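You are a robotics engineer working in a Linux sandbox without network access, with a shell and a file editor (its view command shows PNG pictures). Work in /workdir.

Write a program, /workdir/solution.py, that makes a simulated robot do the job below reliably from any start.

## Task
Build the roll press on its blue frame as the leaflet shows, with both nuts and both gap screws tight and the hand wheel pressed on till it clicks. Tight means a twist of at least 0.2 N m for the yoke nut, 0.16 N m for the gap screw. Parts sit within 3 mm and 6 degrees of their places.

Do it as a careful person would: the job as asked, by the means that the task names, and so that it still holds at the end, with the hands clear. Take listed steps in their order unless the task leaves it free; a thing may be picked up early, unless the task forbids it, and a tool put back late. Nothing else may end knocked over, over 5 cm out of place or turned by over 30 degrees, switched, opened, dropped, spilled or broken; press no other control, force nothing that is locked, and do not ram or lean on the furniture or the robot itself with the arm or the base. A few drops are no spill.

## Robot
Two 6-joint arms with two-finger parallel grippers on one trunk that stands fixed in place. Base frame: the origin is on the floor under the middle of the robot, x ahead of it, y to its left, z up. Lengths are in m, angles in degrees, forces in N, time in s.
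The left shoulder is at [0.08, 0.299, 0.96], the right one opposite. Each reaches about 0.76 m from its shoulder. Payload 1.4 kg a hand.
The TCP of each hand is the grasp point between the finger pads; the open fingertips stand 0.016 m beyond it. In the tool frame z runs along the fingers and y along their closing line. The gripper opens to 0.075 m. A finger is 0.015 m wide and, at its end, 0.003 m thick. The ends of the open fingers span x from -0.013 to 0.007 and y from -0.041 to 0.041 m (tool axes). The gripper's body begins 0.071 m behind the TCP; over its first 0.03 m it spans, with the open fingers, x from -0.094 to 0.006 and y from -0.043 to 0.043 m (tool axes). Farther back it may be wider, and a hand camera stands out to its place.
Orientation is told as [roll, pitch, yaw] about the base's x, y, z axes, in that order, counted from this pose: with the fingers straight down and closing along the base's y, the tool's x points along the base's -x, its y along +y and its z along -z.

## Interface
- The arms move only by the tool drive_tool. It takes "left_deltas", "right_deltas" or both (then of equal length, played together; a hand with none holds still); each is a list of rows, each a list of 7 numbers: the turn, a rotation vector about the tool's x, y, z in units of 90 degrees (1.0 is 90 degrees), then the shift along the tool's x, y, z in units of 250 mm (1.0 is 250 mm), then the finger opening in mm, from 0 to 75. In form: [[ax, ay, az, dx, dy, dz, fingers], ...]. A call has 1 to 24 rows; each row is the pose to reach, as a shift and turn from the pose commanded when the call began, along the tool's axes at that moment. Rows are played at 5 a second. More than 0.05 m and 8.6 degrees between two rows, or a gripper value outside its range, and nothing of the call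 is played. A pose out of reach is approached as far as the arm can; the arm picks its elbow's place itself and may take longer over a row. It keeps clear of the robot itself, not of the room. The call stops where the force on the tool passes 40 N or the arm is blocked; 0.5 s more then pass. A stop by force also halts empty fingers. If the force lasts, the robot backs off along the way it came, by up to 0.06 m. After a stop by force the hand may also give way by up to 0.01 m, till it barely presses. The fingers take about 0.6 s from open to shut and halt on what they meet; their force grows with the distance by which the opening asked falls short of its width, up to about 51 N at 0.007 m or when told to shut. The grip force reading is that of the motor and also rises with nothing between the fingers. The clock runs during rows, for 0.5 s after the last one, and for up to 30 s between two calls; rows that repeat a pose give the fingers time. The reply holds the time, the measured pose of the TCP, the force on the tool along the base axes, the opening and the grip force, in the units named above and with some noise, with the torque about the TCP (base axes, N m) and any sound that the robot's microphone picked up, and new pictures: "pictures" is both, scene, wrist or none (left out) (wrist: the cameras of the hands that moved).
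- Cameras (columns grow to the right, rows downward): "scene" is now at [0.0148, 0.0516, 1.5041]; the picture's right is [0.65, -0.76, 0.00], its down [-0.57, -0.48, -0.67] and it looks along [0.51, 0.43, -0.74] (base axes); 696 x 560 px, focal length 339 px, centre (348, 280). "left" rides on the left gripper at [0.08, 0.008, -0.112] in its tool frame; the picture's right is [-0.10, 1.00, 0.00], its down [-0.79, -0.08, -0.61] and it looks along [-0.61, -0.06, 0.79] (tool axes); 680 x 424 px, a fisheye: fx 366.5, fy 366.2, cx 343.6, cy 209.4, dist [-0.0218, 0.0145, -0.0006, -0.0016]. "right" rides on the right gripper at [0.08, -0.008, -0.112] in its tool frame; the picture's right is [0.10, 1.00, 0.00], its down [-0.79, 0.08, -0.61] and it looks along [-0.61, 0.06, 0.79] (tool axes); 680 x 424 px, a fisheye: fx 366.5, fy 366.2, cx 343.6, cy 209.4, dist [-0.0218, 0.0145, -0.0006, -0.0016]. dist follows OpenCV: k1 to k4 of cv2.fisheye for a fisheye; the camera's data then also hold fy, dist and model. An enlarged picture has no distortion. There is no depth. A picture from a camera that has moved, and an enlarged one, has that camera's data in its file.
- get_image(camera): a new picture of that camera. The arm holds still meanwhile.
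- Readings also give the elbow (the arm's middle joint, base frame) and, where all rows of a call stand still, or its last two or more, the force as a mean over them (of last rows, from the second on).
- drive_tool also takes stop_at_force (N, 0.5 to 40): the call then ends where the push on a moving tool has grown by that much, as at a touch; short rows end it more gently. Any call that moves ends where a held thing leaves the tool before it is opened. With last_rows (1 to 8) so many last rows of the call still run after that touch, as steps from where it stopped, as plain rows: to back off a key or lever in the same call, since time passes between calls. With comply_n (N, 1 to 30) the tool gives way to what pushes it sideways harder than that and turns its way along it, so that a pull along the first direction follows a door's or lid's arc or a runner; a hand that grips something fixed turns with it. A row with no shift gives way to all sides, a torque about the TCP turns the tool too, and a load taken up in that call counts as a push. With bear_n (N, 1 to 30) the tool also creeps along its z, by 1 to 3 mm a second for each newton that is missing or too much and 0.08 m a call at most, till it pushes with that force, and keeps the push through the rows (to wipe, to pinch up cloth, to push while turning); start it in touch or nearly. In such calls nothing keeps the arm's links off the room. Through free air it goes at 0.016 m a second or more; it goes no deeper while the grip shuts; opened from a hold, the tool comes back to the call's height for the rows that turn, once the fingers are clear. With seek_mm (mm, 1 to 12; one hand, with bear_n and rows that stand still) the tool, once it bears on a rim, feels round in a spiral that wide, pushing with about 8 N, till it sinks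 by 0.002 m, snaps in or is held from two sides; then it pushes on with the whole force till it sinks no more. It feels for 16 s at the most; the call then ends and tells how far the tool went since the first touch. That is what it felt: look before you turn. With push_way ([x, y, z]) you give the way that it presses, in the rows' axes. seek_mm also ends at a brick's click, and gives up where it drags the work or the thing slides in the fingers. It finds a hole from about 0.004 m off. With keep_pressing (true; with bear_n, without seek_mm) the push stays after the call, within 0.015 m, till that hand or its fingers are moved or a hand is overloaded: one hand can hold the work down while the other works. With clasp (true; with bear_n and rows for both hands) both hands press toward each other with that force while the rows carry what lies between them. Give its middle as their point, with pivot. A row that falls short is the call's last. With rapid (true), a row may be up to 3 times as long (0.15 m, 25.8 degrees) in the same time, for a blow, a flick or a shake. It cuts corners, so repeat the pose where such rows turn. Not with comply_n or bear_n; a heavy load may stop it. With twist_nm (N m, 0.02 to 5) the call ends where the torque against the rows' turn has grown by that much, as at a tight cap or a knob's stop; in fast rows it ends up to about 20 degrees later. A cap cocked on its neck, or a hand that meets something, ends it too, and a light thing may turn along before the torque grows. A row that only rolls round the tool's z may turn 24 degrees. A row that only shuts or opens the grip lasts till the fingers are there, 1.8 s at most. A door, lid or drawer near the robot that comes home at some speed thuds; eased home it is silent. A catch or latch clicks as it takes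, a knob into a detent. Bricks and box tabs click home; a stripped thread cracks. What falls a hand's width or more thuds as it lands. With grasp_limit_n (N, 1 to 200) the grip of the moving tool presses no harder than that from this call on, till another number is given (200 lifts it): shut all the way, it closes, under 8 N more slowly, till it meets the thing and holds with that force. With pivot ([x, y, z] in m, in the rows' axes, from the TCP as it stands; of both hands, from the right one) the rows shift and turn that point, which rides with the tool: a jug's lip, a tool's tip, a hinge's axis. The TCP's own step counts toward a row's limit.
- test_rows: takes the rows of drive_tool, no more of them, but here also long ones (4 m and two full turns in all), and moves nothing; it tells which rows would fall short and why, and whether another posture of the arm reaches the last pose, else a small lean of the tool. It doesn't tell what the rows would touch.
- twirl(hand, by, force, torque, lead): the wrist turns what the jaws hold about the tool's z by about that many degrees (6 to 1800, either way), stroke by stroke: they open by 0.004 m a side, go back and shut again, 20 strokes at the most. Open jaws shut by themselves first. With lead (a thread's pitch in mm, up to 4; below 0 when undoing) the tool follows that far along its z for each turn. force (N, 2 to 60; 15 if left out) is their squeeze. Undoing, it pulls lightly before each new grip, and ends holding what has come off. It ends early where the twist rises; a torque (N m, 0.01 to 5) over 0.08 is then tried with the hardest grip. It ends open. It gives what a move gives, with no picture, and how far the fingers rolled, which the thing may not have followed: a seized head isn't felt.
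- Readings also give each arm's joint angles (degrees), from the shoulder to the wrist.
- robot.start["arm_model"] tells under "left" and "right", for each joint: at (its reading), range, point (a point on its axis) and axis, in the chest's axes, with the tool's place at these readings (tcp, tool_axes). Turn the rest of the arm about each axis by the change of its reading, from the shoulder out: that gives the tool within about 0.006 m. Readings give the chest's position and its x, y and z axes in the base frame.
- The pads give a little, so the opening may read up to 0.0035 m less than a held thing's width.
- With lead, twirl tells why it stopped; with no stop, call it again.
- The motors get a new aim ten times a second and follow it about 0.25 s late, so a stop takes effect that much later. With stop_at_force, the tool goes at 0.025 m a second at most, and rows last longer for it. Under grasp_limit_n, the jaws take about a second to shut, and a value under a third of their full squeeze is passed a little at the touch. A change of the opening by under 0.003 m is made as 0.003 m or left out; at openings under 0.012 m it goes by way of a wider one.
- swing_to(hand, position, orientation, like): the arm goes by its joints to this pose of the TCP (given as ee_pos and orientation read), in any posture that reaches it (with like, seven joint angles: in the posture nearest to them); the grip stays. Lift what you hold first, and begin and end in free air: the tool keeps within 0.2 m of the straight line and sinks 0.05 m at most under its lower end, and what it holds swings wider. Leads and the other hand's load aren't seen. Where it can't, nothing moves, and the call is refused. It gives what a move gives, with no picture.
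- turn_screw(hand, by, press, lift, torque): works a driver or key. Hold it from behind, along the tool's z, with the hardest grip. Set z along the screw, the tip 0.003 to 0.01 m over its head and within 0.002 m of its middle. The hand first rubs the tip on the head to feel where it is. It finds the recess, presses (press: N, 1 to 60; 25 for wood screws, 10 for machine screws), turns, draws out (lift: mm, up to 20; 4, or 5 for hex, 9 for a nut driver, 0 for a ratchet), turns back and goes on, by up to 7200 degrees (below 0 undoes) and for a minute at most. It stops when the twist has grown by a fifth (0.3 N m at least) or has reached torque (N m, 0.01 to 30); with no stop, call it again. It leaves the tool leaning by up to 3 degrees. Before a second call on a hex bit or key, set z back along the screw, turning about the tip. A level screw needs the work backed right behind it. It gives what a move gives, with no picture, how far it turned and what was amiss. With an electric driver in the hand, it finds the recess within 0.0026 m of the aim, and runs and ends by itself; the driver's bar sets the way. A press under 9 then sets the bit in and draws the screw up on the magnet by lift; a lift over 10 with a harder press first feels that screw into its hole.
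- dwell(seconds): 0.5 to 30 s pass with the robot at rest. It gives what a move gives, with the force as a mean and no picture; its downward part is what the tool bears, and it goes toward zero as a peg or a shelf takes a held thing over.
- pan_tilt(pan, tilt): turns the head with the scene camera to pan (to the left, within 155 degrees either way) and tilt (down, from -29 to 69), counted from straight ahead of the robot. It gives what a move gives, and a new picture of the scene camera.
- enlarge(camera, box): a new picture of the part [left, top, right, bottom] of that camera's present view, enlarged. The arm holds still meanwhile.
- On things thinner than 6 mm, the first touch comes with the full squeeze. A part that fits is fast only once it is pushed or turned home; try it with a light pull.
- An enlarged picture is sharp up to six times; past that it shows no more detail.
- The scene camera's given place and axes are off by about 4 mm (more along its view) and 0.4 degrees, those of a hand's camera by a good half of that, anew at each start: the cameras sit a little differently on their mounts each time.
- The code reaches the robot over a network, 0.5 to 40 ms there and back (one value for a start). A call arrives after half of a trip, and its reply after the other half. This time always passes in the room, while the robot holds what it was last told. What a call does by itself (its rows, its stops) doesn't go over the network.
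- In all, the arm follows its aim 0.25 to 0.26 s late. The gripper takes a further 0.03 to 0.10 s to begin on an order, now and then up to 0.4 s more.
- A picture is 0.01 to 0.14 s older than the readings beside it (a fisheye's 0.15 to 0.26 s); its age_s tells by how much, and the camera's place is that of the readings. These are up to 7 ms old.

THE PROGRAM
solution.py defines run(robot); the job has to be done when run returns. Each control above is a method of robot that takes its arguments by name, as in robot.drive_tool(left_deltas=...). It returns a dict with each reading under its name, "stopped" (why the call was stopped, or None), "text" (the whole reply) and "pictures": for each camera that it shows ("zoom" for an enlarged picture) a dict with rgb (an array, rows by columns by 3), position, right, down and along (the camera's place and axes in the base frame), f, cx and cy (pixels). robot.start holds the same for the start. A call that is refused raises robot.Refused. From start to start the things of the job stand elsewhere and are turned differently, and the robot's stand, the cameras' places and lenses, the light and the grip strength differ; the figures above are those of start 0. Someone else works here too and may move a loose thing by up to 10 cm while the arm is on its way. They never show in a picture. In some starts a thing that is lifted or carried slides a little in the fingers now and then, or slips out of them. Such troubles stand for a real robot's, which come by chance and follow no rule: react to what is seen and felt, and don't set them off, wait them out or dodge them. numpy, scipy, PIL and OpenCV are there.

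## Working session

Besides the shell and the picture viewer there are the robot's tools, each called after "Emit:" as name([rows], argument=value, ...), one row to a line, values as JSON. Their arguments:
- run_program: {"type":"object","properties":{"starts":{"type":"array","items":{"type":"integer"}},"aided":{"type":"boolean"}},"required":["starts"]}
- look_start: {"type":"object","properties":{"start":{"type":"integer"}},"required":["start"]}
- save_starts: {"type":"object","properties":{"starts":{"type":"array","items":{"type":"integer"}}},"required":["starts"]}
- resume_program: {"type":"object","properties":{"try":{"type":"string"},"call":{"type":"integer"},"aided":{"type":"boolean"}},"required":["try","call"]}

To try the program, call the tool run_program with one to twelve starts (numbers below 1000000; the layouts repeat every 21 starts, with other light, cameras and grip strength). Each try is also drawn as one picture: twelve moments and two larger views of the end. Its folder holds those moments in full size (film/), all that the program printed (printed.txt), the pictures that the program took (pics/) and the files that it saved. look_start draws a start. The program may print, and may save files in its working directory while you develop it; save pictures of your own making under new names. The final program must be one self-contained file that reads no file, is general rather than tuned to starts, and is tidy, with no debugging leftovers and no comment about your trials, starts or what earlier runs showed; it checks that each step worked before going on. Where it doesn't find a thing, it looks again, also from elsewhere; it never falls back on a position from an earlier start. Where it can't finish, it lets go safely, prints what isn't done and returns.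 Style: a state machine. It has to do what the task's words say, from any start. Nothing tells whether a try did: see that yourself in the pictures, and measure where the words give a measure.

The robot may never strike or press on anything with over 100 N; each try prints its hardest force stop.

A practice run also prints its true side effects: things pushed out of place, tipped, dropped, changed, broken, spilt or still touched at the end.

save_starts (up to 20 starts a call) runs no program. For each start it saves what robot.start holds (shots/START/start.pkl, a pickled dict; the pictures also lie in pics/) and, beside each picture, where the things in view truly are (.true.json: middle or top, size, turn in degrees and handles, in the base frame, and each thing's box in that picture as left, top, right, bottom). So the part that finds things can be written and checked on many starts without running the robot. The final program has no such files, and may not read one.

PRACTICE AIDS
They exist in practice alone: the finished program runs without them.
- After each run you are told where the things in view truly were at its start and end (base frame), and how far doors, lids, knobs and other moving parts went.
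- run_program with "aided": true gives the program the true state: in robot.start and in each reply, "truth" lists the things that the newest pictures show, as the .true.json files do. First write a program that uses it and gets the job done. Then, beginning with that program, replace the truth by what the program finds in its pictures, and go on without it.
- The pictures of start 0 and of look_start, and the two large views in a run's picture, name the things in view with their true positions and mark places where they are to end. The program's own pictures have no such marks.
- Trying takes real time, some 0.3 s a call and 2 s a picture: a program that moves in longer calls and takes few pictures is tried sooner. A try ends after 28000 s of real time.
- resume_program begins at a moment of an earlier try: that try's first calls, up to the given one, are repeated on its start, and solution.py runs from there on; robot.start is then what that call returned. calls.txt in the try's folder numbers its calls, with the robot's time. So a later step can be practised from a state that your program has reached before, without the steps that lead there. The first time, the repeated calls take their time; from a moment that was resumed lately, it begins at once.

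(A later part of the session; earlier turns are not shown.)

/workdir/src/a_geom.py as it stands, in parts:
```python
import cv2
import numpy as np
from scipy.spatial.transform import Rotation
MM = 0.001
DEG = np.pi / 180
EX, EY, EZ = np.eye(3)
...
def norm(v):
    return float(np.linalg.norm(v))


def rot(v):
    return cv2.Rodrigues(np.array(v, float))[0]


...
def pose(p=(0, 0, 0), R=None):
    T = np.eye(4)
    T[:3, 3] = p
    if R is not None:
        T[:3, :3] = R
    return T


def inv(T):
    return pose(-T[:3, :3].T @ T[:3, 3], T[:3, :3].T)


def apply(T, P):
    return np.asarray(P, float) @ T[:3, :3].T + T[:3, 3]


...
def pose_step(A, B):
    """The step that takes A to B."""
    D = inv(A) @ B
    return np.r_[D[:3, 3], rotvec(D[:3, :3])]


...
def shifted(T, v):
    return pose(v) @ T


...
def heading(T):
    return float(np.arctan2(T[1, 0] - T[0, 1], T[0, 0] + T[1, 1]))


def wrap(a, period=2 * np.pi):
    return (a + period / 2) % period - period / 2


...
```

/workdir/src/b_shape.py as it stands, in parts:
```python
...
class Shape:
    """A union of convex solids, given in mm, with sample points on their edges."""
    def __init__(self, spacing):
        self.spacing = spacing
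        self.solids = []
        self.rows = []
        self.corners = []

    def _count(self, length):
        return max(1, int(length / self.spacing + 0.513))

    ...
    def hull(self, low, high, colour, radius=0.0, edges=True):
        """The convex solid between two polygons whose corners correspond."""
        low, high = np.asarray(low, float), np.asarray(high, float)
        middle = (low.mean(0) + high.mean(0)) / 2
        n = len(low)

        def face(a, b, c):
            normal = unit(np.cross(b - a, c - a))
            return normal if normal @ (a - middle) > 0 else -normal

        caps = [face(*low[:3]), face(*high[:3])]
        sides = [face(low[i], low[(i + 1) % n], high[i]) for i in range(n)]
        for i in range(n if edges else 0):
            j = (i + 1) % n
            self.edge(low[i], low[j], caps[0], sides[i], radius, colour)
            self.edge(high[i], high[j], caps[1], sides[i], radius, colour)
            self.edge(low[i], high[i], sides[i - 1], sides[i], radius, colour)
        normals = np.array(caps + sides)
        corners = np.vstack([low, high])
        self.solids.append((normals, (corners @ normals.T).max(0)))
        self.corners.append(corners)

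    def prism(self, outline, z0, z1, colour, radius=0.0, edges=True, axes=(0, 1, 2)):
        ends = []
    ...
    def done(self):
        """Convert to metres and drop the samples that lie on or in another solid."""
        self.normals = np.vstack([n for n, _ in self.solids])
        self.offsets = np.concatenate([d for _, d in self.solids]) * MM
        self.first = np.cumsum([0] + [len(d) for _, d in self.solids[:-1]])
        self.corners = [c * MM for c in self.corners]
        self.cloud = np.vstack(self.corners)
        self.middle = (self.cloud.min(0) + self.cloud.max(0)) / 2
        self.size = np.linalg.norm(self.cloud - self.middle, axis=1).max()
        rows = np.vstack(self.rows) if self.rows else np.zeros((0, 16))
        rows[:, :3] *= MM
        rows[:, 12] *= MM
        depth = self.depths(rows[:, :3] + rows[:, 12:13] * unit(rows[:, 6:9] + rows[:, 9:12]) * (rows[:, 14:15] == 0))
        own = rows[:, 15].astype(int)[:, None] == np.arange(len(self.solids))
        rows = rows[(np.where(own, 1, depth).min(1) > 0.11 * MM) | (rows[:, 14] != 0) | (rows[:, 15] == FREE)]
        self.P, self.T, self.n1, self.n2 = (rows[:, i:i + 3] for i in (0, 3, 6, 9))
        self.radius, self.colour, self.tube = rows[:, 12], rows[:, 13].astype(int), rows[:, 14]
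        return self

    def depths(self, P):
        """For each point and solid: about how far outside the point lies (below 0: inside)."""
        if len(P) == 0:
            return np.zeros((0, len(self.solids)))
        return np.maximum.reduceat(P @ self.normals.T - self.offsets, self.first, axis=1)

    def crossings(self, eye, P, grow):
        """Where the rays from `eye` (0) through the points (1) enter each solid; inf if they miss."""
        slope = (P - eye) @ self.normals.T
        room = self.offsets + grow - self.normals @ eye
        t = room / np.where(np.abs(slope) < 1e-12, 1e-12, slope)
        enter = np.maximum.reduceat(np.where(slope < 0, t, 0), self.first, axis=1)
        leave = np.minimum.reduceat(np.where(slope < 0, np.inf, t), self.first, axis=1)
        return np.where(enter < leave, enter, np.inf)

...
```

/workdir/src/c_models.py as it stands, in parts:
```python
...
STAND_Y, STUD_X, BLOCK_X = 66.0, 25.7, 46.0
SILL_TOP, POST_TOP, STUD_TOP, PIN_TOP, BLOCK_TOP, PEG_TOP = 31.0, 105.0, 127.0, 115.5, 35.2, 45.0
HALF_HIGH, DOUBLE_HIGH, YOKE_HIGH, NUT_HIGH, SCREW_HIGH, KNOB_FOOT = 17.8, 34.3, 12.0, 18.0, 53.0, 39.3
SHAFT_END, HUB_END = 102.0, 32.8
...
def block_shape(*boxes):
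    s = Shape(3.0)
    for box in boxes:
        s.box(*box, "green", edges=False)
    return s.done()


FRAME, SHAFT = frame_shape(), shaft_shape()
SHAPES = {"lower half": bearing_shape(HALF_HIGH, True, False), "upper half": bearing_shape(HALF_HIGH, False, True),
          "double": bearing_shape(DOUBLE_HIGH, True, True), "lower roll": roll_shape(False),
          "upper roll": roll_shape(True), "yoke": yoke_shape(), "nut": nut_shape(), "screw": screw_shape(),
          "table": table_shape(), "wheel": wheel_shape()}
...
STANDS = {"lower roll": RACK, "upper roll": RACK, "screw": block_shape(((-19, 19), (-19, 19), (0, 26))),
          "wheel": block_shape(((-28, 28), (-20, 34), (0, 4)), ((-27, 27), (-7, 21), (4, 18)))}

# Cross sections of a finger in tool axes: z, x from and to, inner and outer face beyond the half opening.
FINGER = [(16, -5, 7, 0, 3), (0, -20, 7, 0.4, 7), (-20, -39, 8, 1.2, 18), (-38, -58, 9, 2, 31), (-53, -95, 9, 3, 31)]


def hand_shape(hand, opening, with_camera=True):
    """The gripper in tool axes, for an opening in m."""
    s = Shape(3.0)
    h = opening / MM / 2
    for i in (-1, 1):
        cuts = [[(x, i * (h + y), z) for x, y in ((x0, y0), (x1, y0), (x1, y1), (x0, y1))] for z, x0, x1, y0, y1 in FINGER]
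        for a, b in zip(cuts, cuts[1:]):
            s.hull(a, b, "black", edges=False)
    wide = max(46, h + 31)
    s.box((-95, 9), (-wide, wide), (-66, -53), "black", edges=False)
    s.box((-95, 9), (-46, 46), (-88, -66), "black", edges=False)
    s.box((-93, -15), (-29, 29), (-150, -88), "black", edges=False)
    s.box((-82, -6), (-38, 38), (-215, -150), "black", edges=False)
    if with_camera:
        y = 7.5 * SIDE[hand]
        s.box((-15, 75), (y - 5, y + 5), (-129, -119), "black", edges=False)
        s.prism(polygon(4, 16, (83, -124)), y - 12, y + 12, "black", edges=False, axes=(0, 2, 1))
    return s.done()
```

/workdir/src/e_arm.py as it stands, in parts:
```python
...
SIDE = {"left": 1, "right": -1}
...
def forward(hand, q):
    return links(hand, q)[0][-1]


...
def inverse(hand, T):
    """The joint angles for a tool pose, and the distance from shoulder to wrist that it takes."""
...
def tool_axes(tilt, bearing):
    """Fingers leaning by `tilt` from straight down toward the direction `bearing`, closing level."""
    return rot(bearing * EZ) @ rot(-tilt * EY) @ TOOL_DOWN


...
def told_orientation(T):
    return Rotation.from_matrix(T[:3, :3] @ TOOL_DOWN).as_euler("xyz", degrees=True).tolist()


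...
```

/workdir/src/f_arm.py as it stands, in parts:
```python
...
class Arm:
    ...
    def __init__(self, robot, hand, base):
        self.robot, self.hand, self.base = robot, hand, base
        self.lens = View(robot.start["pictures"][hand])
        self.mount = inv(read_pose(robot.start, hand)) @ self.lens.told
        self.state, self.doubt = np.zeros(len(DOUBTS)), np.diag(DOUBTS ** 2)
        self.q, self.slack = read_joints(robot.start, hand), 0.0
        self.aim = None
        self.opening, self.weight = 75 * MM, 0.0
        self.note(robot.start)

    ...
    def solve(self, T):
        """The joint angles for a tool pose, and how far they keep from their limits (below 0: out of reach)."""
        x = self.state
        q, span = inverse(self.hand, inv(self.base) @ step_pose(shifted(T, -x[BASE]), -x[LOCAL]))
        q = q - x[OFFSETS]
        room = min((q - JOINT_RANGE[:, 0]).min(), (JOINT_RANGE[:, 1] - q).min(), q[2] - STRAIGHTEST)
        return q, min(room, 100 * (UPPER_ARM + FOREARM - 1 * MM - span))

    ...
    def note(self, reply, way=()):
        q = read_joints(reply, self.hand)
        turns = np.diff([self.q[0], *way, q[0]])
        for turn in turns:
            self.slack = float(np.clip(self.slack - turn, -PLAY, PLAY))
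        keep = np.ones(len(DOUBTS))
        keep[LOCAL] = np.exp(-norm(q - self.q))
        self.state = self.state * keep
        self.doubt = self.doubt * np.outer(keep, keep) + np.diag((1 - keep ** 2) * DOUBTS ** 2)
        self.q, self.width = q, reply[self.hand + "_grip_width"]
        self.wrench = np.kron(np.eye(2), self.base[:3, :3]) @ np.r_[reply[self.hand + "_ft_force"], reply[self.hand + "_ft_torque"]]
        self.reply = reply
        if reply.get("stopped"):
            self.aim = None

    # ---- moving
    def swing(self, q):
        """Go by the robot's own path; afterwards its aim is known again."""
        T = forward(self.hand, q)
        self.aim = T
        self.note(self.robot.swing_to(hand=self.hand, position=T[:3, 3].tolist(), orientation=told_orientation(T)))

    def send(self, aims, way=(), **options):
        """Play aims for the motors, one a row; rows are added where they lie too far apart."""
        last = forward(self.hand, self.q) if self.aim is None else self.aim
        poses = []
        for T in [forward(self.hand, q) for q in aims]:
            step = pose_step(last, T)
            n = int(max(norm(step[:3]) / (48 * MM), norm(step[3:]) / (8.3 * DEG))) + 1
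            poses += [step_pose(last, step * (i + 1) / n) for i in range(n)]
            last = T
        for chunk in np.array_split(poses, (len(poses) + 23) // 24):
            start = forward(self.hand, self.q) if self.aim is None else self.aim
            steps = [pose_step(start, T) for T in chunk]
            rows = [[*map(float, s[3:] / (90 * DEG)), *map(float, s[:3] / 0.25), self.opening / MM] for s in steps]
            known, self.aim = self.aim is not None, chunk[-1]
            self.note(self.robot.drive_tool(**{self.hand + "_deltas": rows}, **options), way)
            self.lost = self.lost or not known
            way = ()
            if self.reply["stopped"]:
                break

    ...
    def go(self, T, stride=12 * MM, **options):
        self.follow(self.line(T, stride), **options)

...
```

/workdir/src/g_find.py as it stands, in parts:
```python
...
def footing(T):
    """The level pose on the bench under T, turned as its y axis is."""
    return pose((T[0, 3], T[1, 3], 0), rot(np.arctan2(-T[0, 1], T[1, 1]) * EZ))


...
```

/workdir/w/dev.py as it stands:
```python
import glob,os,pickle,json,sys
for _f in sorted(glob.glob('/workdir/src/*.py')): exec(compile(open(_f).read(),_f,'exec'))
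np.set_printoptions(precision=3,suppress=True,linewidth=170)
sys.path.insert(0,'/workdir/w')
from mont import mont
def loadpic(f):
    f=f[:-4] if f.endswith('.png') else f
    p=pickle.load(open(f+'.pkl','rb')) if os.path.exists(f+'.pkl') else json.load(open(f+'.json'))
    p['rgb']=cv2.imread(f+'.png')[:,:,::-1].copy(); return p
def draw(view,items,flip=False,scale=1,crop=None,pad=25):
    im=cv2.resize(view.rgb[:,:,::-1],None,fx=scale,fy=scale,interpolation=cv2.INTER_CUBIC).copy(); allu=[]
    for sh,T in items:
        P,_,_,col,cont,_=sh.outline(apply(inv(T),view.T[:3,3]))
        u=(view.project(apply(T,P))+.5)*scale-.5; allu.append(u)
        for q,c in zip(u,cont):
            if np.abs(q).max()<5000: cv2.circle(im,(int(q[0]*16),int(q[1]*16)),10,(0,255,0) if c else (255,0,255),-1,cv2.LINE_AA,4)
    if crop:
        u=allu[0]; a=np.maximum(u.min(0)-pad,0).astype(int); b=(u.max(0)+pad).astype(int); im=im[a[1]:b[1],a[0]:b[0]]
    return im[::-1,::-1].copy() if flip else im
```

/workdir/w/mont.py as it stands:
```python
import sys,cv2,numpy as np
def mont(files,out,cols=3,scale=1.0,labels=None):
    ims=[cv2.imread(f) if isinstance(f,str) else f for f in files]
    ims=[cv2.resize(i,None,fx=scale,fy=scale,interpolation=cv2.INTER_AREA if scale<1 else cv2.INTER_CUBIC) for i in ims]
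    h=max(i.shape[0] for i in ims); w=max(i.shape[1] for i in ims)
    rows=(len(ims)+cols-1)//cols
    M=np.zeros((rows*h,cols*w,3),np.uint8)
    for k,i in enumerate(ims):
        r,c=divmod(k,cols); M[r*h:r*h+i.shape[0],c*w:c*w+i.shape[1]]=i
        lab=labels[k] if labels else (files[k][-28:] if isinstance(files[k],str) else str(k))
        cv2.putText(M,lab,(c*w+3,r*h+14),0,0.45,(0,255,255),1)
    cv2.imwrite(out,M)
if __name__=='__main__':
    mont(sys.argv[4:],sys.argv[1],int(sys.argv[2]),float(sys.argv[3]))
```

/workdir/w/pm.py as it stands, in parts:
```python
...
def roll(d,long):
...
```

```bash
cd /workdir && python3 - <<'EOF'
import re
s=open('src/f_arm.py').read()
s=s.replace("""        self.aim = None
        self.opening, self.weight""","""        self.aim, self.aim_known = forward(hand, self.q), False
        self.opening, self.weight""")
s=s.replace("""        if reply.get("stopped"):
            self.aim = None
""","""        if reply.get("stopped"):
            self.aim, self.aim_known = forward(self.hand, q), False
""")
s=s.replace("""        T = forward(self.hand, q)
        self.aim = T
        self.note(self.robot.swing_to(hand=self.hand, position=T[:3, 3].tolist(), orientation=told_orientation(T)))
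""","""        T = forward(self.hand, q)
        reply = self.robot.swing_to(hand=self.hand, position=T[:3, 3].tolist(), orientation=told_orientation(T))
        self.aim, self.aim_known = T, True
        self.note(reply)
""")
s=s.replace("""        last = forward(self.hand, self.q) if self.aim is None else self.aim
        poses = []
""","""        last, poses = self.aim, []
""")
s=s.replace("""            start = forward(self.hand, self.q) if self.aim is None else self.aim
            steps = [pose_step(start, T) for T in chunk]
""","""            steps = [pose_step(self.aim, T) for T in chunk]
""")
s=s.replace("""            known, self.aim = self.aim is not None, chunk[-1]
""","""            self.aim = chunk[-1]
""")
s=s.replace("""            self.lost = self.lost or not known
""","")
open('src/f_arm.py','w').write(s)

s=open('src/b_shape.py').read()
s=s.replace("""        self.corners = []

""","""        self.corners = []
        self.wires = []

""",1)
s=s.replace("""        self.corners.append(corners)
""","""        self.corners.append(corners)
        self.wires += [*zip(low, high), *zip(corners, np.vstack([np.roll(low, 1, 0), np.roll(high, 1, 0)]))]
""",1)
s=s.replace("""        self.middle = (self.cloud.min(0) + self.cloud.max(0)) / 2
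""","""        self.skin = np.vstack([np.linspace(a, b, 2 + int(norm(b - a) / 4)) for a, b in self.wires]) * MM
        self.low, self.high = self.cloud.min(0), self.cloud.max(0)
        self.middle = (self.low + self.high) / 2
""",1)
s=s.replace("""    def crossings(self""","""    def distance(self, P, cap):
        \"\"\"About how far the nearest of the points lies outside, up to `cap`.\"\"\"
        near = ((P > self.low - cap) & (P < self.high + cap)).all(1)
        return self.depths(P[near]).min(initial=cap)

    def crossings(self""",1)
open('src/b_shape.py','w').write(s)

s=open('src/c_models.py').read()
s=s.replace('''def hand_shape(hand, opening, with_camera=True):
    """The gripper in tool axes, for an opening in m."""
    s = Shape(3.0)
    h = opening / MM / 2
''','''def hand_shape(hand, opening, with_camera=True):
    """The gripper in tool axes, for an opening in m."""
    return gripper_shape(hand, round(opening / MM) / 2, with_camera)


@lru_cache(maxsize=None)
def gripper_shape(hand, h, with_camera):
    s = Shape(3.0)
''')
open('src/c_models.py','w').write(s)
s=open('src/a_geom.py').read()
s=s.replace("import cv2\n","from functools import lru_cache\n\nimport cv2\n",1)
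open('src/a_geom.py','w').write(s)
EOF
cat > src/h_plan.py <<'EOF'
# ---------------------------------------------------------------- planning

class Seat:
    """A place in the press. Counted back along `way`: where the part meets its guides, and how high it may be let go."""

    def __init__(self, kind, name, at, entry, drop, way=-EZ):
        self.kind, self.name, self.T = kind, name, pose(np.array(at) * MM)
        self.entry, self.drop, self.way = entry * MM, drop * MM, way

    def at(self, rise):
        return shifted(self.T, -rise * self.way)


def press_seats():
    lower, upper = SILL_TOP + HALF_HIGH, SILL_TOP + HALF_HIGH + DOUBLE_HIGH
    yoke_top, screw_tip = POST_TOP + YOKE_HIGH, upper + HALF_HIGH

    def pair(kind, z, entry, drop, x=0.0):
        return [Seat(kind, f"{name} {kind}", (-side * x, side * STAND_Y, z), entry, drop) for name, side in SIDE.items()]

    return [*pair("lower half", SILL_TOP, POST_TOP - SILL_TOP, 45),
            Seat("lower roll", "lower roll", (0, 0, lower), 7, 0),
            *pair("double", lower, POST_TOP - lower, 28),
            Seat("upper roll", "upper roll", (0, 0, upper), 7, 0),
            *pair("upper half", upper, POST_TOP - upper, 13),
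            Seat("yoke", "yoke", (0, 0, POST_TOP), STUD_TOP - POST_TOP, 5),
            *pair("nut", yoke_top, STUD_TOP - yoke_top, 0, STUD_X),
            *pair("screw", screw_tip, yoke_top - screw_tip, 0),
            Seat("table", "rear table", (BLOCK_X, 0, BLOCK_TOP), PEG_TOP - BLOCK_TOP, 5),
            Seat("table", "front table", (-BLOCK_X, 0, BLOCK_TOP), PEG_TOP - BLOCK_TOP, 5),
            Seat("wheel", "hand wheel", (0, -81.5 - HUB_END, upper), SHAFT_END - 81.5, 0, EY)]


class Part:
    """A loose part on the bench."""

    def __init__(self, kind, T):
        self.kind, self.shape = kind, SHAPES[kind]
        self.T = T @ pose(R=rot(np.pi * EZ)) if kind == "yoke" and T[0, 0] < 0 else T


class Grip:
    """The tool's pose in a part's axes, with a spot of the finger pads (x, z) on a point of the part."""

    def __init__(self, point, bearing, tilt, width, cost=0.0, pad=(0, 8)):
        self.T = pose(np.array(point) * MM, tool_axes(tilt * DEG, bearing * DEG)) @ pose((-pad[0] * MM, 0, -pad[1] * MM))
        self.width, self.cost = width * MM, cost + 1.5 * (max(0, tilt - 25) / 35) ** 2 + max(0, 10 - tilt) / 30
        self.wide = min(self.width + 14 * MM, 75 * MM)
        self.loose = self.width + 6 * MM


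def grips(kind):
    tilts = range(-20, 71, 5)
    if kind in ("lower half", "upper half", "double"):
        top = DOUBLE_HIGH if kind == "double" else HALF_HIGH
        spots = [(0, -5, 0), (-6, -4.5, 0.2), (-11, -3.5, 0.6), (-9, 0, 1.0)]
        return [Grip((x, 0, top + z), 0, tilt, 25.2, cost) for x, z, cost in spots for tilt in tilts]
    if kind in ("lower roll", "upper roll"):
        return [Grip((0, 8, 0), b, tilt, 32.8, abs(tilt) / 60, (-3, 4)) for b in (-90, 90) for tilt in range(-10, 41, 10)]
    if kind == "yoke":
        arms = [Grip((x, y, 12), b, tilt, 24, 1.5) for x in (-27, 27) for y in (-66, 66) for b in (0, 180) for tilt in tilts]
        return arms + [Grip((0, 0, 12), b, tilt, 24.2) for b in (-90, 90) for tilt in tilts]
    if kind == "nut":
        return [Grip((0, 0, 13.5), 0, tilt, 23.2, pad=(1, 10)) for tilt in tilts]
    if kind == "screw":
        return [Grip((0, 0, 46), 0, tilt, 30.2) for tilt in tilts]
    if kind == "table":
        spots = [(0, 32, 0), (-9, 33, 0.3), (9, 33, 0.3), (-16, 35, 1), (15, 37, 1)]
        across = [Grip((0, y, 32), 90, tilt, 41.8, 1.5) for y in (0, -18) for tilt in tilts]
        return [Grip((x, 0, z), 0, tilt, 54, cost) for x, z, cost in spots for tilt in tilts] + across
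    return [Grip((0, 7, 0), 90, tilt, 60.8, -tilt / 40, (-3, 4)) for tilt in range(0, 61, 10)]


def likenesses(kind):
    """The turns that leave a part as it is."""
    if kind in ("nut", "screw"):
        return [pose(R=rot(a * DEG * EZ)) for a in range(0, 360, 10)]
    if kind in ("lower roll", "upper roll", "wheel"):
        return [pose(R=rot(a * DEG * EY)) for a in range(-90, 91, 5)]
    return [pose(R=rot(a * DEG * EZ)) for a in ([0] if kind == "yoke" else [0, 180])]


def gap(shape, T, solids, cap=6 * MM):
    """The least distance between a shape and the solids, up to `cap`."""
    least = cap
    for other, place in solids:
        D = inv(place) @ T
        if norm(apply(D, shape.middle) - other.middle) < shape.size + other.size + cap:
            least = min(least, other.distance(apply(D, shape.skin), cap), shape.distance(apply(inv(D), other.cloud), cap))
    return least


def lowest(shape, T):
    return apply(T, shape.cloud)[:, 2].min()


def strain(arm, poses):
    """The cost of standing in these poses; inf if one is out of reach."""
    room = min(arm.solve(T)[1] for T in poses)
    return np.inf if room < 0 else 2 * max(0, 1 - room / (15 * DEG)) ** 2


def crowding(least):
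    return np.inf if least < 1.5 * MM else 3 * max(0, 1 - least / (6 * MM)) ** 2


def hover_over(kind):
    """How far the hand rises from a grip until the part, or the fingers, are clear."""
    return {"screw": 40, "wheel": 55, "table": 35, "yoke": 30}.get(kind, 38) * MM


def bench_cost(arm, grip, T, kind, solids, bound):
    """The cost of coming down on a part on the bench with the tool at T."""
    hand = hand_shape(arm.hand, grip.wide)
    cost = strain(arm, [T, shifted(T, hover_over(kind) * EZ)]) + 2 * abs(T[2, 1]) ** 2
    least = lowest(hand, T) + 2 * MM
    for rise in (0, 12, 25, 40):
        if cost + crowding(least) < bound:
            least = min(least, gap(hand, shifted(T, rise * MM * EZ), solids))
    return cost + crowding(least)


def seat_cost(arm, grip, seat, held, solids, bound):
    """The cost of bringing a part to its seat with the tool at `held` in its axes, and the rise at which to let go."""
    hand = hand_shape(arm.hand, grip.loose)
    cost = strain(arm, [seat.at(rise) @ held for rise in (seat.drop, approach_rise(seat))]) + 2 * abs(held[2, 1]) ** 2
    least, best = 6 * MM, (np.inf, 0.0)
    rises = np.r_[np.arange(approach_rise(seat), seat.drop, -15 * MM), np.linspace(seat.drop, 0, 1 + int(seat.drop / (2.4 * MM)))]
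    for rise in rises:
        if cost + crowding(least) >= min(bound, best[0]):
            break
        least = min(least, gap(hand, seat.at(rise) @ held, solids))
        if rise <= seat.drop:
            best = min(best, (cost + crowding(least) + 3 * rise / max(seat.drop, MM), rise))
    return best


def approach_rise(seat):
    """The rise from which a part comes straight to its seat."""
    top = {"lower roll": STUD_TOP + 16, "upper roll": STUD_TOP + 16, "table": 55}.get(seat.kind, STUD_TOP + 8) * MM
    return seat.entry + 10 * MM if seat.kind == "wheel" else top - seat.T[2, 3]


class Plan:
    """Which arm takes which part with which grip; `take` and `give` are the tool's poses in part and seat axes."""

    def __init__(self, cost, arm, part, grip, take, seat, give, release):
        self.cost, self.arm, self.part, self.grip, self.take = cost, arm, part, grip, take
        self.seat, self.give, self.release = seat, give, release


def best_plan(arms, parts, seat, solids_without):
    """The cheapest way to bring one of the parts to the seat, or None. `solids_without(part)` lists the obstacles."""
    best, bound = None, 14.0
    turns = likenesses(seat.kind)
    for arm in arms:
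        for grip in sorted(grips(seat.kind), key=lambda g: g.cost):
            holds = [turn @ grip.T for turn in turns]
            takes = [(strain(arm, [part.T @ h]), i, j) for i, part in enumerate(parts) for j, h in enumerate(holds)]
            gives = [(strain(arm, [seat.at(seat.entry) @ h]) + 2 * h[2, 1] ** 2, j) for j, h in enumerate(holds)]
            there, give, release = bound - grip.cost - min(takes)[0], None, 0.0
            for least, j in sorted(gives):
                if least < there:
                    cost, rise = seat_cost(arm, grip, seat, holds[j], solids_without(parts[min(takes)[1]]), there)
                    if cost < there:
                        there, give, release = cost, holds[j], rise
            for least, i, j in sorted(takes) if give is not None else []:
                if grip.cost + there + least < bound:
                    solids = solids_without(None)
                    cost = grip.cost + there + bench_cost(arm, grip, parts[i].T @ holds[j], seat.kind, solids, bound - grip.cost - there)
                    if cost < bound:
                        best, bound = Plan(cost, arm, parts[i], grip, holds[j], seat, give, release), cost
    return best
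EOF
python3 - <<'EOF'
import pickle
T=pickle.load(open('/workdir/w/truth.pkl','rb')); F=pickle.load(open('/workdir/w/frames.pkl','rb'))
print(type(T),list(T.keys()) if isinstance(T,dict) else len(T)); print({k:len(v) for k,v in T.items()}); print(list(F.keys())); print(T[0])
EOF
```

```text
<class 'dict'> [0, 1, 2, 3, 4, 5, 7, 8, 10, 13, 15, 16, 17, 19]
{0: 16, 1: 16, 2: 16, 3: 16, 4: 16, 5: 16, 7: 16, 8: 16, 10: 16, 13: 16, 15: 16, 16: 16, 17: 16, 19: 16}
[0, 1, 2, 3, 4, 5, 6, 7, 8, 9, 10, 11, 12, 13, 14, 15, 16, 17, 18, 19, 20]
[{'name': 'lower roll', 'centre': [0.137, 0.494, 0.771], 'size': [0.037, 0.037, 0.171], 'yaw': 55.0, 'tilt': 90, 'foot_top_z': [0.752, 0.79]}, {'name': 'long-ended upper roll', 'centre': [0.187, 0.547, 0.771], 'size': [0.037, 0.037, 0.192], 'yaw': 55.0, 'tilt': 90, 'foot_top_z': [0.752, 0.79]}, {'name': 'press yoke', 'centre': [0.266, 0.694, 0.746], 'size': [0.156, 0.072, 0.012], 'yaw': -42.0, 'tilt': 0, 'foot_top_z': [0.74, 0.752]}, {'name': 'half bearing', 'centre': [0.208, 0.377, 0.749], 'size': [0.025, 0.039, 0.018], 'yaw': -49.0, 'tilt': 0, 'foot_top_z': [0.74, 0.758]}, {'name': 'double bearing', 'centre': [0.351, 0.301, 0.757], 'size': [0.025, 0.039, 0.034], 'yaw': -22.0, 'tilt': 0, 'foot_top_z': [0.74, 0.774]}, {'name': 'half bearing', 'centre': [0.447, 0.133, 0.749], 'size': [0.025, 0.039, 0.018], 'yaw': -56.0, 'tilt': 180, 'foot_top_z': [0.74, 0.758], 'box': [674, 189, 700, 228]}, {'name': 'feed table', 'centre': [0.583, 0.36, 0.758], 'size': [0.054, 0.042, 0.037], 'yaw': -46.0, 'tilt': 0, 'foot_top_z': [0.74, 0.777], 'box': [686, 267, 720, 306]}, {'name': 'half bearing', 'centre': [0.3, 0.329, 0.749], 'size': [0.025, 0.039, 0.018], 'yaw': -24.0, 'tilt': 0, 'foot_top_z': [0.74, 0.758]}, {'name': 'double bearing', 'centre': [0.402, 0.234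, 0.757], 'size': [0.025, 0.039, 0.034], 'yaw': -37.0, 'tilt': 0, 'foot_top_z': [0.74, 0.774], 'box': [724, 173, 752, 217]}, {'name': 'half bearing', 'centre': [0.542, 0.102, 0.749], 'size': [0.025, 0.039, 0.018], 'yaw': -40.0, 'tilt': 180, 'foot_top_z': [0.74, 0.758], 'box': [622, 244, 647, 277]}, {'name': 'feed table', 'centre': [0.695, 0.322, 0.758], 'size': [0.054, 0.042, 0.037], 'yaw': -21.0, 'tilt': 0, 'foot_top_z': [0.74, 0.777], 'box': [638, 304, 675, 344]}, {'name': 'yoke nut', 'centre': [0.647, 0.243, 0.749], 'size': [0.023, 0.023, 0.018], 'yaw': -61.0, 'tilt': 0, 'foot_top_z': [0.74, 0.758], 'box': [638, 297, 654, 315]}, {'name': 'gap screw', 'centre': [0.667, 0.175, 0.77], 'size': [0.031, 0.031, 0.053], 'yaw': -52.0, 'tilt': 0, 'foot_top_z': [0.744, 0.797], 'box': [612, 315, 637, 345]}, {'name': 'yoke nut', 'centre': [0.518, 0.046, 0.749], 'size': [0.023, 0.023, 0.018], 'yaw': -41.0, 'tilt': 0, 'foot_top_z': [0.74, 0.758], 'box': [609, 235, 630, 258]}, {'name': 'gap screw', 'centre': [0.704, 0.128, 0.77], 'size': [0.031, 0.031, 0.053], 'yaw': -52.0, 'tilt': 0, 'foot_top_z': [0.744, 0.797], 'box': [580, 329, 605, 360]}, {'name': 'hand wheel', 'centre': [0.522, 0.236, 0.776], 'size': [0.061, 0.061, 0.034], 'yaw': 79.0, 'tilt': 90, 'foot_top_z': [0.743, 0.809], 'box': [676, 252, 711, 297]}]
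```

```bash
cd /workdir && cat >> src/h_plan.py <<'EOF'


class Bench:
    """What stands where: the press as far as it is built, the loose parts, their stands, the leaflet, the robot's chest."""

    def __init__(self, base):
        self.base = base
        self.press, self.parts, self.stands = [(FRAME, np.eye(4))], [], []

    def add(self, part):
        self.parts.append(part)
        place = footing(part.T)
        if part.kind in STANDS and all(norm((place - T)[:3, 3]) > 15 * MM for _, T in self.stands):
            self.stands.append((STANDS[part.kind], place))

    def visible(self, without=None):
        return self.press + self.stands + [(p.shape, p.T) for p in self.parts if p is not without]

    def solids(self, without=None):
        return self.visible(without) + [(LEAFLET, np.eye(4)), (CHEST, self.base)]
EOF
python3 - <<'EOF'
s=open('/workdir/src/c_models.py').read()
s=s.replace('''
# Cross sections of a finger''','''LEAFLET = block_shape(((160, 320), (-200, 290), (0, 280)))  # the room that it may take up behind the frame
CHEST = block_shape(((-175, 175), (-435, 435), (840, 905)))  # in the robot's base frame

# Cross sections of a finger''')
open('/workdir/src/c_models.py','w').write(s)
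s=open('/workdir/src/h_plan.py').read()
s=s.replace('''    return [Grip((0, 7, 0), 90, tilt, 60.8, -tilt / 40, (-3, 4)) for tilt in range(0, 61, 10)]''','''    return [Grip((0, 7, 0), 90, tilt, 60.8, -tilt / 40, (-3, 4)) for tilt in range(0, 61, 10)]''')
open('/workdir/src/h_plan.py','w').write(s)
EOF
cat > w/p1.py <<'EOF'
exec(open('/workdir/w/dev.py').read())
import time
def trace(*a,**k): pass
F=pickle.load(open('w/frames.pkl','rb')); TR=pickle.load(open('w/truth.pkl','rb'))
NAMES={'lower roll':'lower roll','long-ended upper roll':'upper roll','press yoke':'yoke','double bearing':'double','feed table':'table','yoke nut':'nut','gap screw':'screw','hand wheel':'wheel'}
def tkind(t): return NAMES.get(t['name']) or ('lower half' if t['tilt']<90 else 'upper half')
def tpart(t,FT):
    k=tkind(t); yaw=(t['yaw']+(0 if 'roll' in k or k=='wheel' else 90))*DEG
    if 'roll' in k or k=='wheel': yaw=wrap(yaw-heading(FT),np.pi)+heading(FT)
    T=inv(FT)@pose(t['centre'],rot(yaw*EZ))@pose(-SHAPES[k].middle)
    return Part(k,T)
class R: start=pickle.load(open('shots/1/start.pkl','rb'))
def setup(L,seed=None):
    B=Bench(inv(F[L]))
    for t in TR[L]: B.add(tpart(t,F[L]))
    arms=[Arm(R,h,B.base) for h in SIDE]
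    if seed is not None:
        rng=np.random.default_rng(seed)
        for a in arms: a.state[OFFSETS]=rng.uniform(-4,4,6)*DEG
    return B,arms
def desc(T):
    z=T[:3,2]; return f"t{np.arccos(-z[2])/DEG:.0f}b{np.arctan2(z[1],z[0])/DEG:.0f}"
if __name__=='__main__':
  for L in map(int,sys.argv[1:]):
    B,arms=setup(L,L); out=[]; t0=time.time()
    for seat in press_seats():
        parts=[p for p in B.parts if p.kind==seat.kind]
        P=best_plan(arms,parts,seat,B.solids)
        if P: out.append(f"{seat.name[0]}{seat.kind[-5:]}:{P.arm.hand[0]} c{P.cost:.1f} {desc(P.give)} r{P.release*1000:.0f}"); B.parts.remove(P.part)
        else: out.append(f"{seat.name}:NONE"); B.parts.remove(parts[0])
        B.press.append((SHAPES[seat.kind],seat.T))
    print(L,round(time.time()-t0),' | '.join(out))
EOF
export OMP_NUM_THREADS=1; (python3 w/p1.py 0 1 2 > w/o1.txt &  python3 w/p1.py 3 4 8 > w/o2.txt; wait); cat w/o1.txt w/o2.txt
```

```text
0 5 l half:l c1.2 t5b0 r15 | right lower half:NONE | lower roll:NONE | louble:l c0.3 t15b0 r0 | rouble:l c0.0 t10b0 r0 | u roll:l c0.2 t10b-90 r0 | l half:l c3.6 t15b0 r10 | r half:l c1.6 t15b0 r3 | yyoke:l c0.2 t10b-90 r0 | lnut:l c0.0 t15b40 r0 | rnut:l c0.1 t30b-100 r0 | lscrew:l c0.1 t35b0 r0 | rscrew:l c0.8 t50b0 r0 | rear table:NONE | front table:NONE | hand wheel:NONE
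1 6 l half:l c2.6 t35b0 r27 | r half:r c2.3 t35b0 r12 | l roll:l c0.7 t32b-41 r0 | louble:l c0.7 t35b0 r3 | rouble:r c0.3 t40b0 r0 | u roll:l c1.7 t36b-59 r0 | l half:l c4.2 t30b0 r13 | r half:r c1.8 t35b0 r3 | yyoke:l c2.0 t30b0 r0 | lnut:l c0.1 t30b0 r0 | rnut:r c0.4 t40b20 r0 | lscrew:r c1.0 t50b30 r0 | rscrew:r c0.3 t40b0 r0 | rear table:NONE | ftable:r c0.7 t40b0 r0 | hwheel:r c-0.7 t41b78 r0
2 6 l half:l c2.5 t55b0 r10 | r half:r c2.2 t35b0 r12 | l roll:l c0.7 t32b-41 r0 | louble:l c0.7 t35b0 r3 | rouble:r c0.1 t35b0 r0 | u roll:l c1.7 t36b-59 r0 | l half:l c4.9 t45b0 r13 | r half:r c1.8 t35b0 r3 | yyoke:l c2.0 t30b0 r0 | lnut:r c0.6 t45b10 r0 | rnut:r c0.4 t40b0 r0 | lscrew:r c0.8 t50b20 r0 | rscrew:r c0.1 t35b10 r0 | rear table:NONE | ftable:r c0.7 t40b0 r0 | hwheel:r c-0.1 t31b73 r0
3 5 l half:l c2.5 t55b0 r10 | r half:l c1.7 t55b0 r0 | l roll:l c0.8 t28b-47 r0 | louble:l c0.6 t30b0 r3 | rouble:r c0.1 t35b0 r0 | u roll:l c1.2 t28b-47 r0 | l half:r c5.4 t55b0 r13 | r half:r c1.8 t35b0 r3 | yyoke:l c2.2 t35b0 r0 | lnut:r c0.6 t45b10 r0 | rnut:r c0.2 t35b20 r0 | lscrew:r c0.8 t50b20 r0 | rscrew:r c0.1 t35b10 r0 | rear table:NONE | ftable:r c2.6 t60b0 r0 | hwheel:r c-0.4 t31b73 r0
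4 5 l half:l c2.5 t55b0 r10 | r half:r c1.7 t55b0 r0 | l roll:l c0.7 t32b-41 r0 | louble:l c0.7 t35b0 r3 | rouble:r c0.3 t40b0 r0 | u roll:l c1.7 t36b-59 r0 | l half:l c4.7 t40b0 r13 | r half:r c1.8 t35b0 r3 | yyoke:l c2.2 t35b0 r0 | lnut:r c0.6 t45b20 r0 | rnut:r c0.4 t40b10 r0 | lscrew:r c0.8 t50b30 r0 | rscrew:r c0.1 t35b30 r0 | rear table:NONE | ftable:r c0.7 t40b0 r0 | hwheel:r c-0.7 t41b78 r0
8 6 l half:l c1.2 t5b0 r15 | right lower half:NONE | lower roll:NONE | louble:l c0.3 t15b0 r0 | rouble:l c0.0 t10b0 r0 | u roll:l c0.8 t14b135 r0 | l half:l c3.6 t15b0 r10 | r half:l c1.8 t30b0 r3 | yyoke:l c1.1 t10b90 r0 | lnut:l c0.0 t10b0 r0 | rnut:l c0.0 t20b-100 r0 | lscrew:l c0.1 t35b0 r0 | rscrew:l c0.8 t50b0 r0 | rear table:NONE | front table:NONE | hand wheel:NONE
```

```bash
cd /workdir && cat > w/p2.py <<'EOF'
from p1 import *
for L in (0,8):
    B,arms=setup(L); a=arms[0]; S={s.name:s for s in press_seats()}
    for p in B.parts:
        if p.kind not in ('lower half','lower roll','wheel','table'): continue
        res=[]
        for g in grips(p.kind):
            for t in likenesses(p.kind):
                T=p.T@t@g.T
                st=strain(a,[T,shifted(T,.038*EZ)])
                if st<np.inf:
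                    H=hand_shape('left',g.wide)
                    res.append((round(min(gap(H,shifted(T,r*EZ),[(CHEST,B.base)],.03) for r in (0,.02,.04))*1000),round(gap(H,T,B.visible())*1000),round(lowest(H,T)*1000),desc(T),round(st,1),round(T[2,1],2)))
        res.sort(reverse=True)
        print(L,p.kind,apply(F[L],p.T[:3,3]),round(heading(p.T)/DEG),len(res),res[:5])
EOF
python3 w/p2.py; python3 w/mont.py w/m1.png 3 0.9 shots/0/pics/000_left.png shots/0/pics/000_right.png shots/8/pics/000_left.png shots/8/pics/000_right.png runs/013_start21/cal_left0.png runs/013_start21/cal_left1.png
```

```text
0 lower roll [0.141 0.491 0.771] 10 192 [(30, -4, 6, 't46b-107', np.float64(1.5), np.float64(-0.42)), (30, -5, 9, 't27b-148', 0, np.float64(0.42)), (30, -6, 7, 't30b-170', 0, np.float64(0.5)), (30, -7, 7, 't31b-151', 0, np.float64(0.5)), (30, -7, 4, 't48b-111', np.float64(1.0), np.float64(-0.5))]
0 lower half [0.208 0.377 0.74 ] -4 39 [(-10, 6, 9, 't20b176', 0, np.float64(-0.0)), (-10, 4, 4, 't20b176', 0, np.float64(-0.0)), (-13, 5, 4, 't20b176', 0, np.float64(-0.0)), (-13, 4, 5, 't20b176', 0, np.float64(-0.0)), (-14, 6, 9, 't15b176', 0, np.float64(-0.0))]
0 table [0.583 0.36  0.74 ] -1 86 [(30, 6, 27, 't20b-1', 0, np.float64(-0.0)), (30, 6, 26, 't55b-1', 0, np.float64(-0.0)), (30, 6, 26, 't50b-1', 0, np.float64(-0.0)), (30, 6, 26, 't45b-1', 0, np.float64(-0.0)), (30, 6, 26, 't40b-1', 0, np.float64(-0.0))]
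0 lower half [0.3   0.329 0.74 ] 21 100 [(30, 6, 10, 't5b21', np.float64(0.4), np.float64(0.0)), (30, 6, 10, 't5b-159', 0, np.float64(-0.0)), (30, 6, 10, 't0b-154', np.float64(0.9), np.float64(0.0)), (30, 6, 10, 't0b-154', 0, np.float64(-0.0)), (30, 6, 9, 't5b21', 0, np.float64(-0.0))]
0 table [0.695 0.322 0.74 ] 24 15 [(30, 6, 21, 't55b-66', 0, np.float64(-0.0)), (30, 6, 21, 't50b-66', 0, np.float64(-0.0)), (30, 6, 21, 't45b-66', 0, np.float64(-0.0)), (30, 6, 21, 't45b-66', 0, np.float64(-0.0)), (30, 6, 21, 't40b-66', np.float64(0.3), np.float64(-0.0))]
0 wheel [0.537 0.233 0.776] 34 0 []
8 lower roll [0.076 0.501 0.771] 0 202 [(30, -3, 11, 't22b-153', 0, np.float64(0.34)), (30, -5, 9, 't27b-157', 0, np.float64(0.42)), (30, -6, 2, 't56b-168', np.float64(1.0), np.float64(-0.82)), (30, -7, 7, 't31b-161', 0, np.float64(0.5)), (30, -7, 1, 't60b-168', np.float64(1.9), np.float64(-0.87))]
8 lower half [0.244 0.532 0.74 ] -7 64 [(30, 6, 9, 't20b173', 0, np.float64(0.0)), (30, 6, 9, 't15b173', 0, np.float64(0.0)), (30, 6, 9, 't10b173', 0, np.float64(0.0)), (30, 6, 5, 't20b173', 0, np.float64(0.0)), (30, 6, 5, 't15b173', 0, np.float64(0.0))]
8 table [0.678 0.323 0.74 ] 30 17 [(30, 6, 21, 't55b-60', 0, np.float64(0.0)), (30, 6, 21, 't50b-60', 0, np.float64(0.0)), (30, 6, 21, 't45b-60', 0, np.float64(0.0)), (30, 6, 21, 't45b-60', 0, np.float64(0.0)), (30, 6, 21, 't40b-60', 0, np.float64(0.0))]
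8 lower half [0.244 0.423 0.74 ] -36 52 [(19, -23, 4, 't20b144', 0, np.float64(0.0)), (13, -17, 4, 't20b144', 0, np.float64(0.0)), (11, -14, 9, 't20b144', 0, np.float64(0.0)), (8, -12, 5, 't20b144', 0, np.float64(0.0)), (5, -14, 4, 't15b144', 0, np.float64(0.0))]
8 table [0.703 0.226 0.74 ] 24 14 [(30, 6, 21, 't55b-66', 0, np.float64(0.0)), (30, 6, 21, 't55b-66', 0, np.float64(0.0)), (30, 6, 21, 't50b-66', 0, np.float64(0.0)), (30, 6, 21, 't50b-66', 0, np.float64(0.0)), (30, 6, 21, 't45b-66', 0, np.float64(0.0))]
8 wheel [0.566 0.349 0.776] 13 3 [(30, -8, -29, 't85b13', np.float64(0.5), np.float64(-1.0)), (30, -10, -24, 't80b13', np.float64(1.0), np.float64(-0.98)), (30, -11, -29, 't85b23', np.float64(1.7), np.float64(-1.0))]
```

View /workdir/w/m1.png

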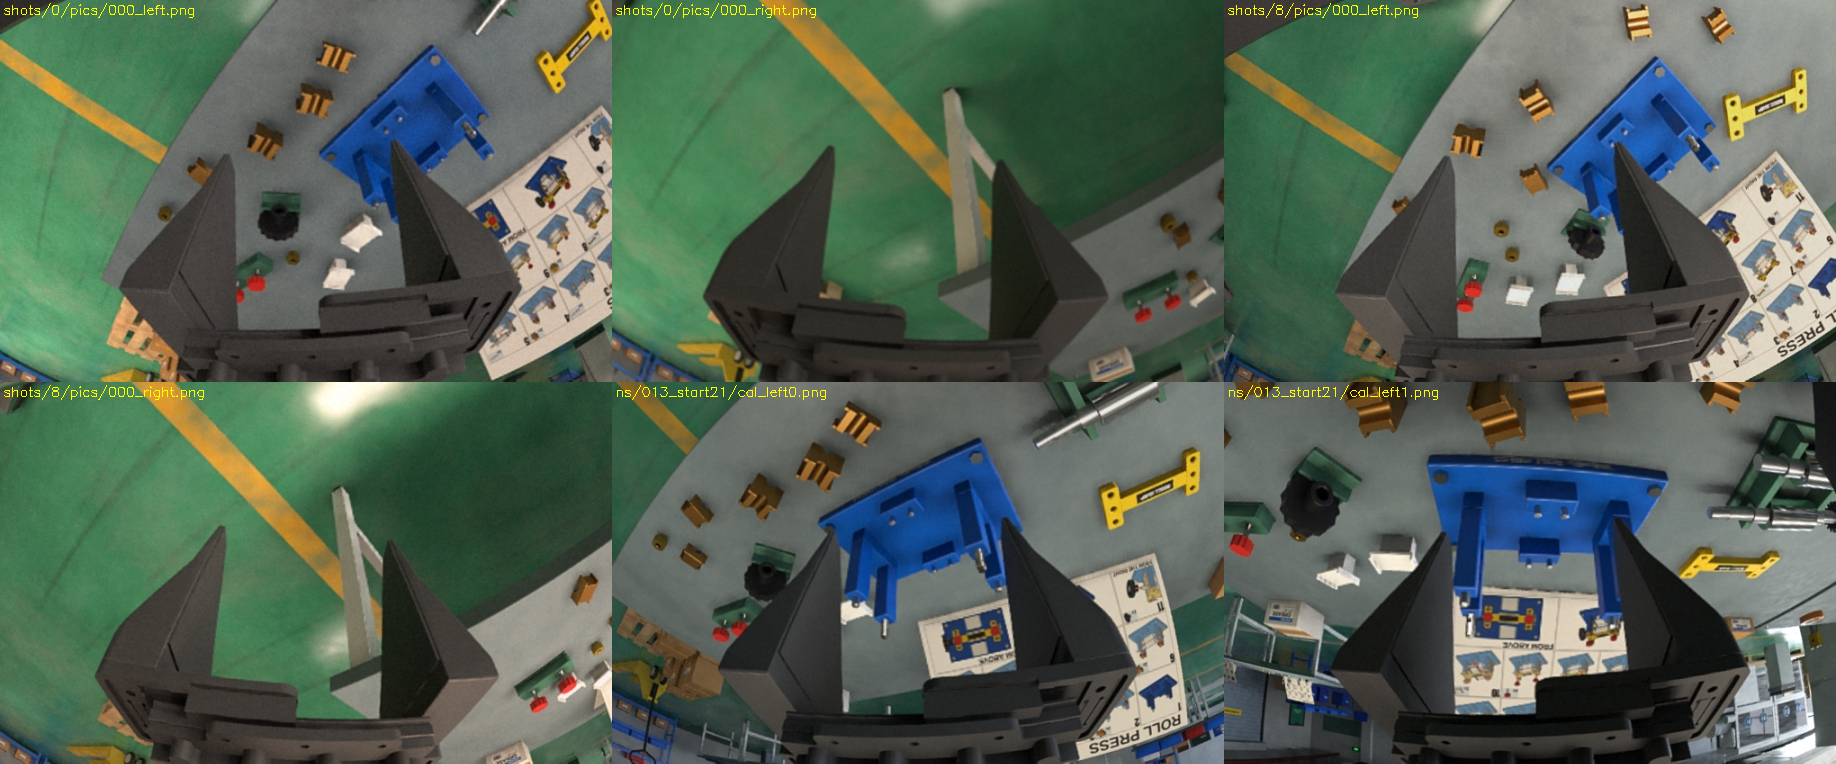

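```bash
cd /workdir && cat > w/p3.py <<'EOF'
from p1 import *
print({L:tuple(np.round(F[L][:2,3],3)) for L in range(21)})
L=1
B,arms=setup(L); S={s.name:s for s in press_seats()}
solids=[(FRAME,np.eye(4))]+[(SHAPES[s.kind],s.T) for s in press_seats()[:13]]
seat=S['rear table']
def rep(name,cands):
    res=[]
    for tag,g in cands:
        for a in arms:
            H=hand_shape(a.hand,g.loose-2*MM)
            q,room=a.solve(seat.at(.013)@g.T)
            sp=inverse(a.hand,F[L]@seat.at(.013)@g.T)[1]
            if sp>.53: continue
            res.append((round(gap(H,seat.at(.005)@g.T,solids,.01)*1000,1),round(gap(H,seat.at(.013)@g.T,solids,.01)*1000,1),round(gap(H,seat.at(.03)@g.T,solids,.01)*1000,1),round(sp*1000),a.hand[0],tag))
    print(name)
    for lim in (500,505,510,513,516,530):
        r=sorted([x for x in res if x[3]<=lim],key=lambda x:-min(x[:2]))[:2]; print('  ',lim,[tuple(float(y) if not isinstance(y,(str,tuple)) else y for y in x) for x in r])
rep('y',[((x,z,t),Grip((x,0,z),0,t,54)) for x in (-16,-9,0,9,15,19) for z in (32,35,38,41) for t in range(25,91,3)])
rep('rail',[((x,y,t),Grip((x,y,41),0,t,3)) for x in (-9,0,9,15) for y in (-25.5,25.5) for t in range(25,91,3)])
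rep('x',[((y,z,b,t),Grip((0,y,z),b,t,41.8)) for y in (-30,-26,-18,0,18,26,30) for z in (32,36) for b in (-90,90) for t in range(25,95,3)])
rep('diag',[((z,b,t),Grip((0,0,z),b,t,68)) for z in (32,36) for b in (-37.7,37.7) for t in range(15,95,3)])
EOF
python3 w/p3.py
```

```text
{0: (np.float64(0.406), np.float64(0.423)), 1: (np.float64(0.6), np.float64(0.014)), 2: (np.float64(0.592), np.float64(0.008)), 3: (np.float64(0.578), np.float64(0.017)), 4: (np.float64(0.592), np.float64(0.01)), 5: (np.float64(0.587), np.float64(0.014)), 6: (np.float64(0.589), np.float64(0.015)), 7: (np.float64(0.582), np.float64(0.013)), 8: (np.float64(0.415), np.float64(0.43)), 9: (np.float64(0.589), np.float64(0.003)), 10: (np.float64(0.589), np.float64(-0.001)), 11: (np.float64(0.583), np.float64(0.005)), 12: (np.float64(0.587), np.float64(0.009)), 13: (np.float64(0.586), np.float64(0.014)), 14: (np.float64(0.589), np.float64(0.013)), 15: (np.float64(0.597), np.float64(0.004)), 16: (np.float64(0.586), np.float64(0.012)), 17: (np.float64(0.593), np.float64(0.015)), 18: (np.float64(0.593), np.float64(0.012)), 19: (np.float64(0.587), np.float64(0.015)), 20: (np.float64(0.592), np.float64(0.008))}
y
   500 [(-5.6, -5.6, -6.4, 494.0, 'l', (0, 38, 49)), (-5.6, -5.4, -6.8, 441.0, 'l', (0, 38, 67))]
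   505 [(-5.6, -5.6, -6.4, 494.0, 'l', (0, 38, 49)), (-5.6, -5.4, -6.8, 441.0, 'l', (0, 38, 67))]
   510 [(-5.6, -5.6, -6.4, 494.0, 'l', (0, 38, 49)), (-5.6, -5.6, -6.4, 510.0, 'r', (0, 38, 49))]
   513 [(-5.6, -5.6, -6.4, 494.0, 'l', (0, 38, 49)), (-5.6, -5.6, -6.4, 510.0, 'r', (0, 38, 49))]
   516 [(-5.6, -5.6, -6.4, 494.0, 'l', (0, 38, 49)), (-5.6, -5.6, -6.4, 510.0, 'r', (0, 38, 49))]
   530 [(-5.5, -5.3, -5.8, 517.0, 'l', (15, 38, 46)), (-5.6, -5.6, -5.6, 526.0, 'l', (0, 32, 40))]
rail
   500 [(-6.4, -6.4, -6.1, 472.0, 'l', (-9, -25.5, 58)), (-6.4, -6.4, -6.1, 460.0, 'r', (-9, -25.5, 58))]
   505 [(-6.4, -6.4, -6.1, 472.0, 'l', (-9, -25.5, 58)), (-6.4, -6.4, -6.1, 460.0, 'r', (-9, -25.5, 58))]
   510 [(-6.4, -6.4, -6.1, 472.0, 'l', (-9, -25.5, 58)), (-6.4, -6.4, -6.1, 460.0, 'r', (-9, -25.5, 58))]
   513 [(-6.4, -6.4, -6.1, 472.0, 'l', (-9, -25.5, 58)), (-6.4, -6.4, -6.1, 460.0, 'r', (-9, -25.5, 58))]
   516 [(-6.4, -6.4, -6.1, 472.0, 'l', (-9, -25.5, 58)), (-6.4, -6.4, -6.1, 460.0, 'r', (-9, -25.5, 58))]
   530 [(-6.4, -6.4, -6.1, 472.0, 'l', (-9, -25.5, 58)), (-6.4, -6.4, -6.1, 460.0, 'r', (-9, -25.5, 58))]
x
   500 []
   505 []
   510 [(-6.6, -6.2, -7.1, 506.0, 'l', (30, 36, -90, 88)), (-6.7, -5.8, -7.3, 509.0, 'r', (-30, 32, 90, 88))]
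   513 [(-6.5, -6.5, -7.5, 511.0, 'l', (26, 32, -90, 91)), (-6.6, -6.2, -7.1, 506.0, 'l', (30, 36, -90, 88))]
   516 [(-6.5, -6.5, -7.5, 514.0, 'r', (-26, 32, 90, 91)), (-6.5, -6.5, -7.5, 511.0, 'l', (26, 32, -90, 91))]
   530 [(-5.8, -6.2, -6.1, 524.0, 'r', (-30, 32, 90, 94)), (-5.8, -6.2, -5.8, 527.0, 'l', (30, 32, -90, 94))]
diag
   500 [(-8.7, -7.6, -5.9, 496.0, 'l', (36, -37.7, 45)), (-10.0, -8.7, -6.3, 485.0, 'l', (36, -37.7, 48))]
   505 [(-8.7, -7.6, -5.9, 496.0, 'l', (36, -37.7, 45)), (-10.0, -8.7, -6.3, 485.0, 'l', (36, -37.7, 48))]
   510 [(-7.5, -7.0, -5.1, 508.0, 'l', (36, -37.7, 42)), (-8.7, -7.6, -5.9, 496.0, 'l', (36, -37.7, 45))]
   513 [(-7.5, -7.0, -5.1, 508.0, 'l', (36, -37.7, 42)), (-8.7, -7.6, -5.9, 496.0, 'l', (36, -37.7, 45))]
   516 [(-7.5, -7.0, -5.1, 508.0, 'l', (36, -37.7, 42)), (-8.7, -7.6, -5.9, 496.0, 'l', (36, -37.7, 45))]
   530 [(-7.2, -6.3, -5.5, 520.0, 'l', (36, -37.7, 39)), (-7.5, -7.0, -5.1, 508.0, 'l', (36, -37.7, 42))]
```

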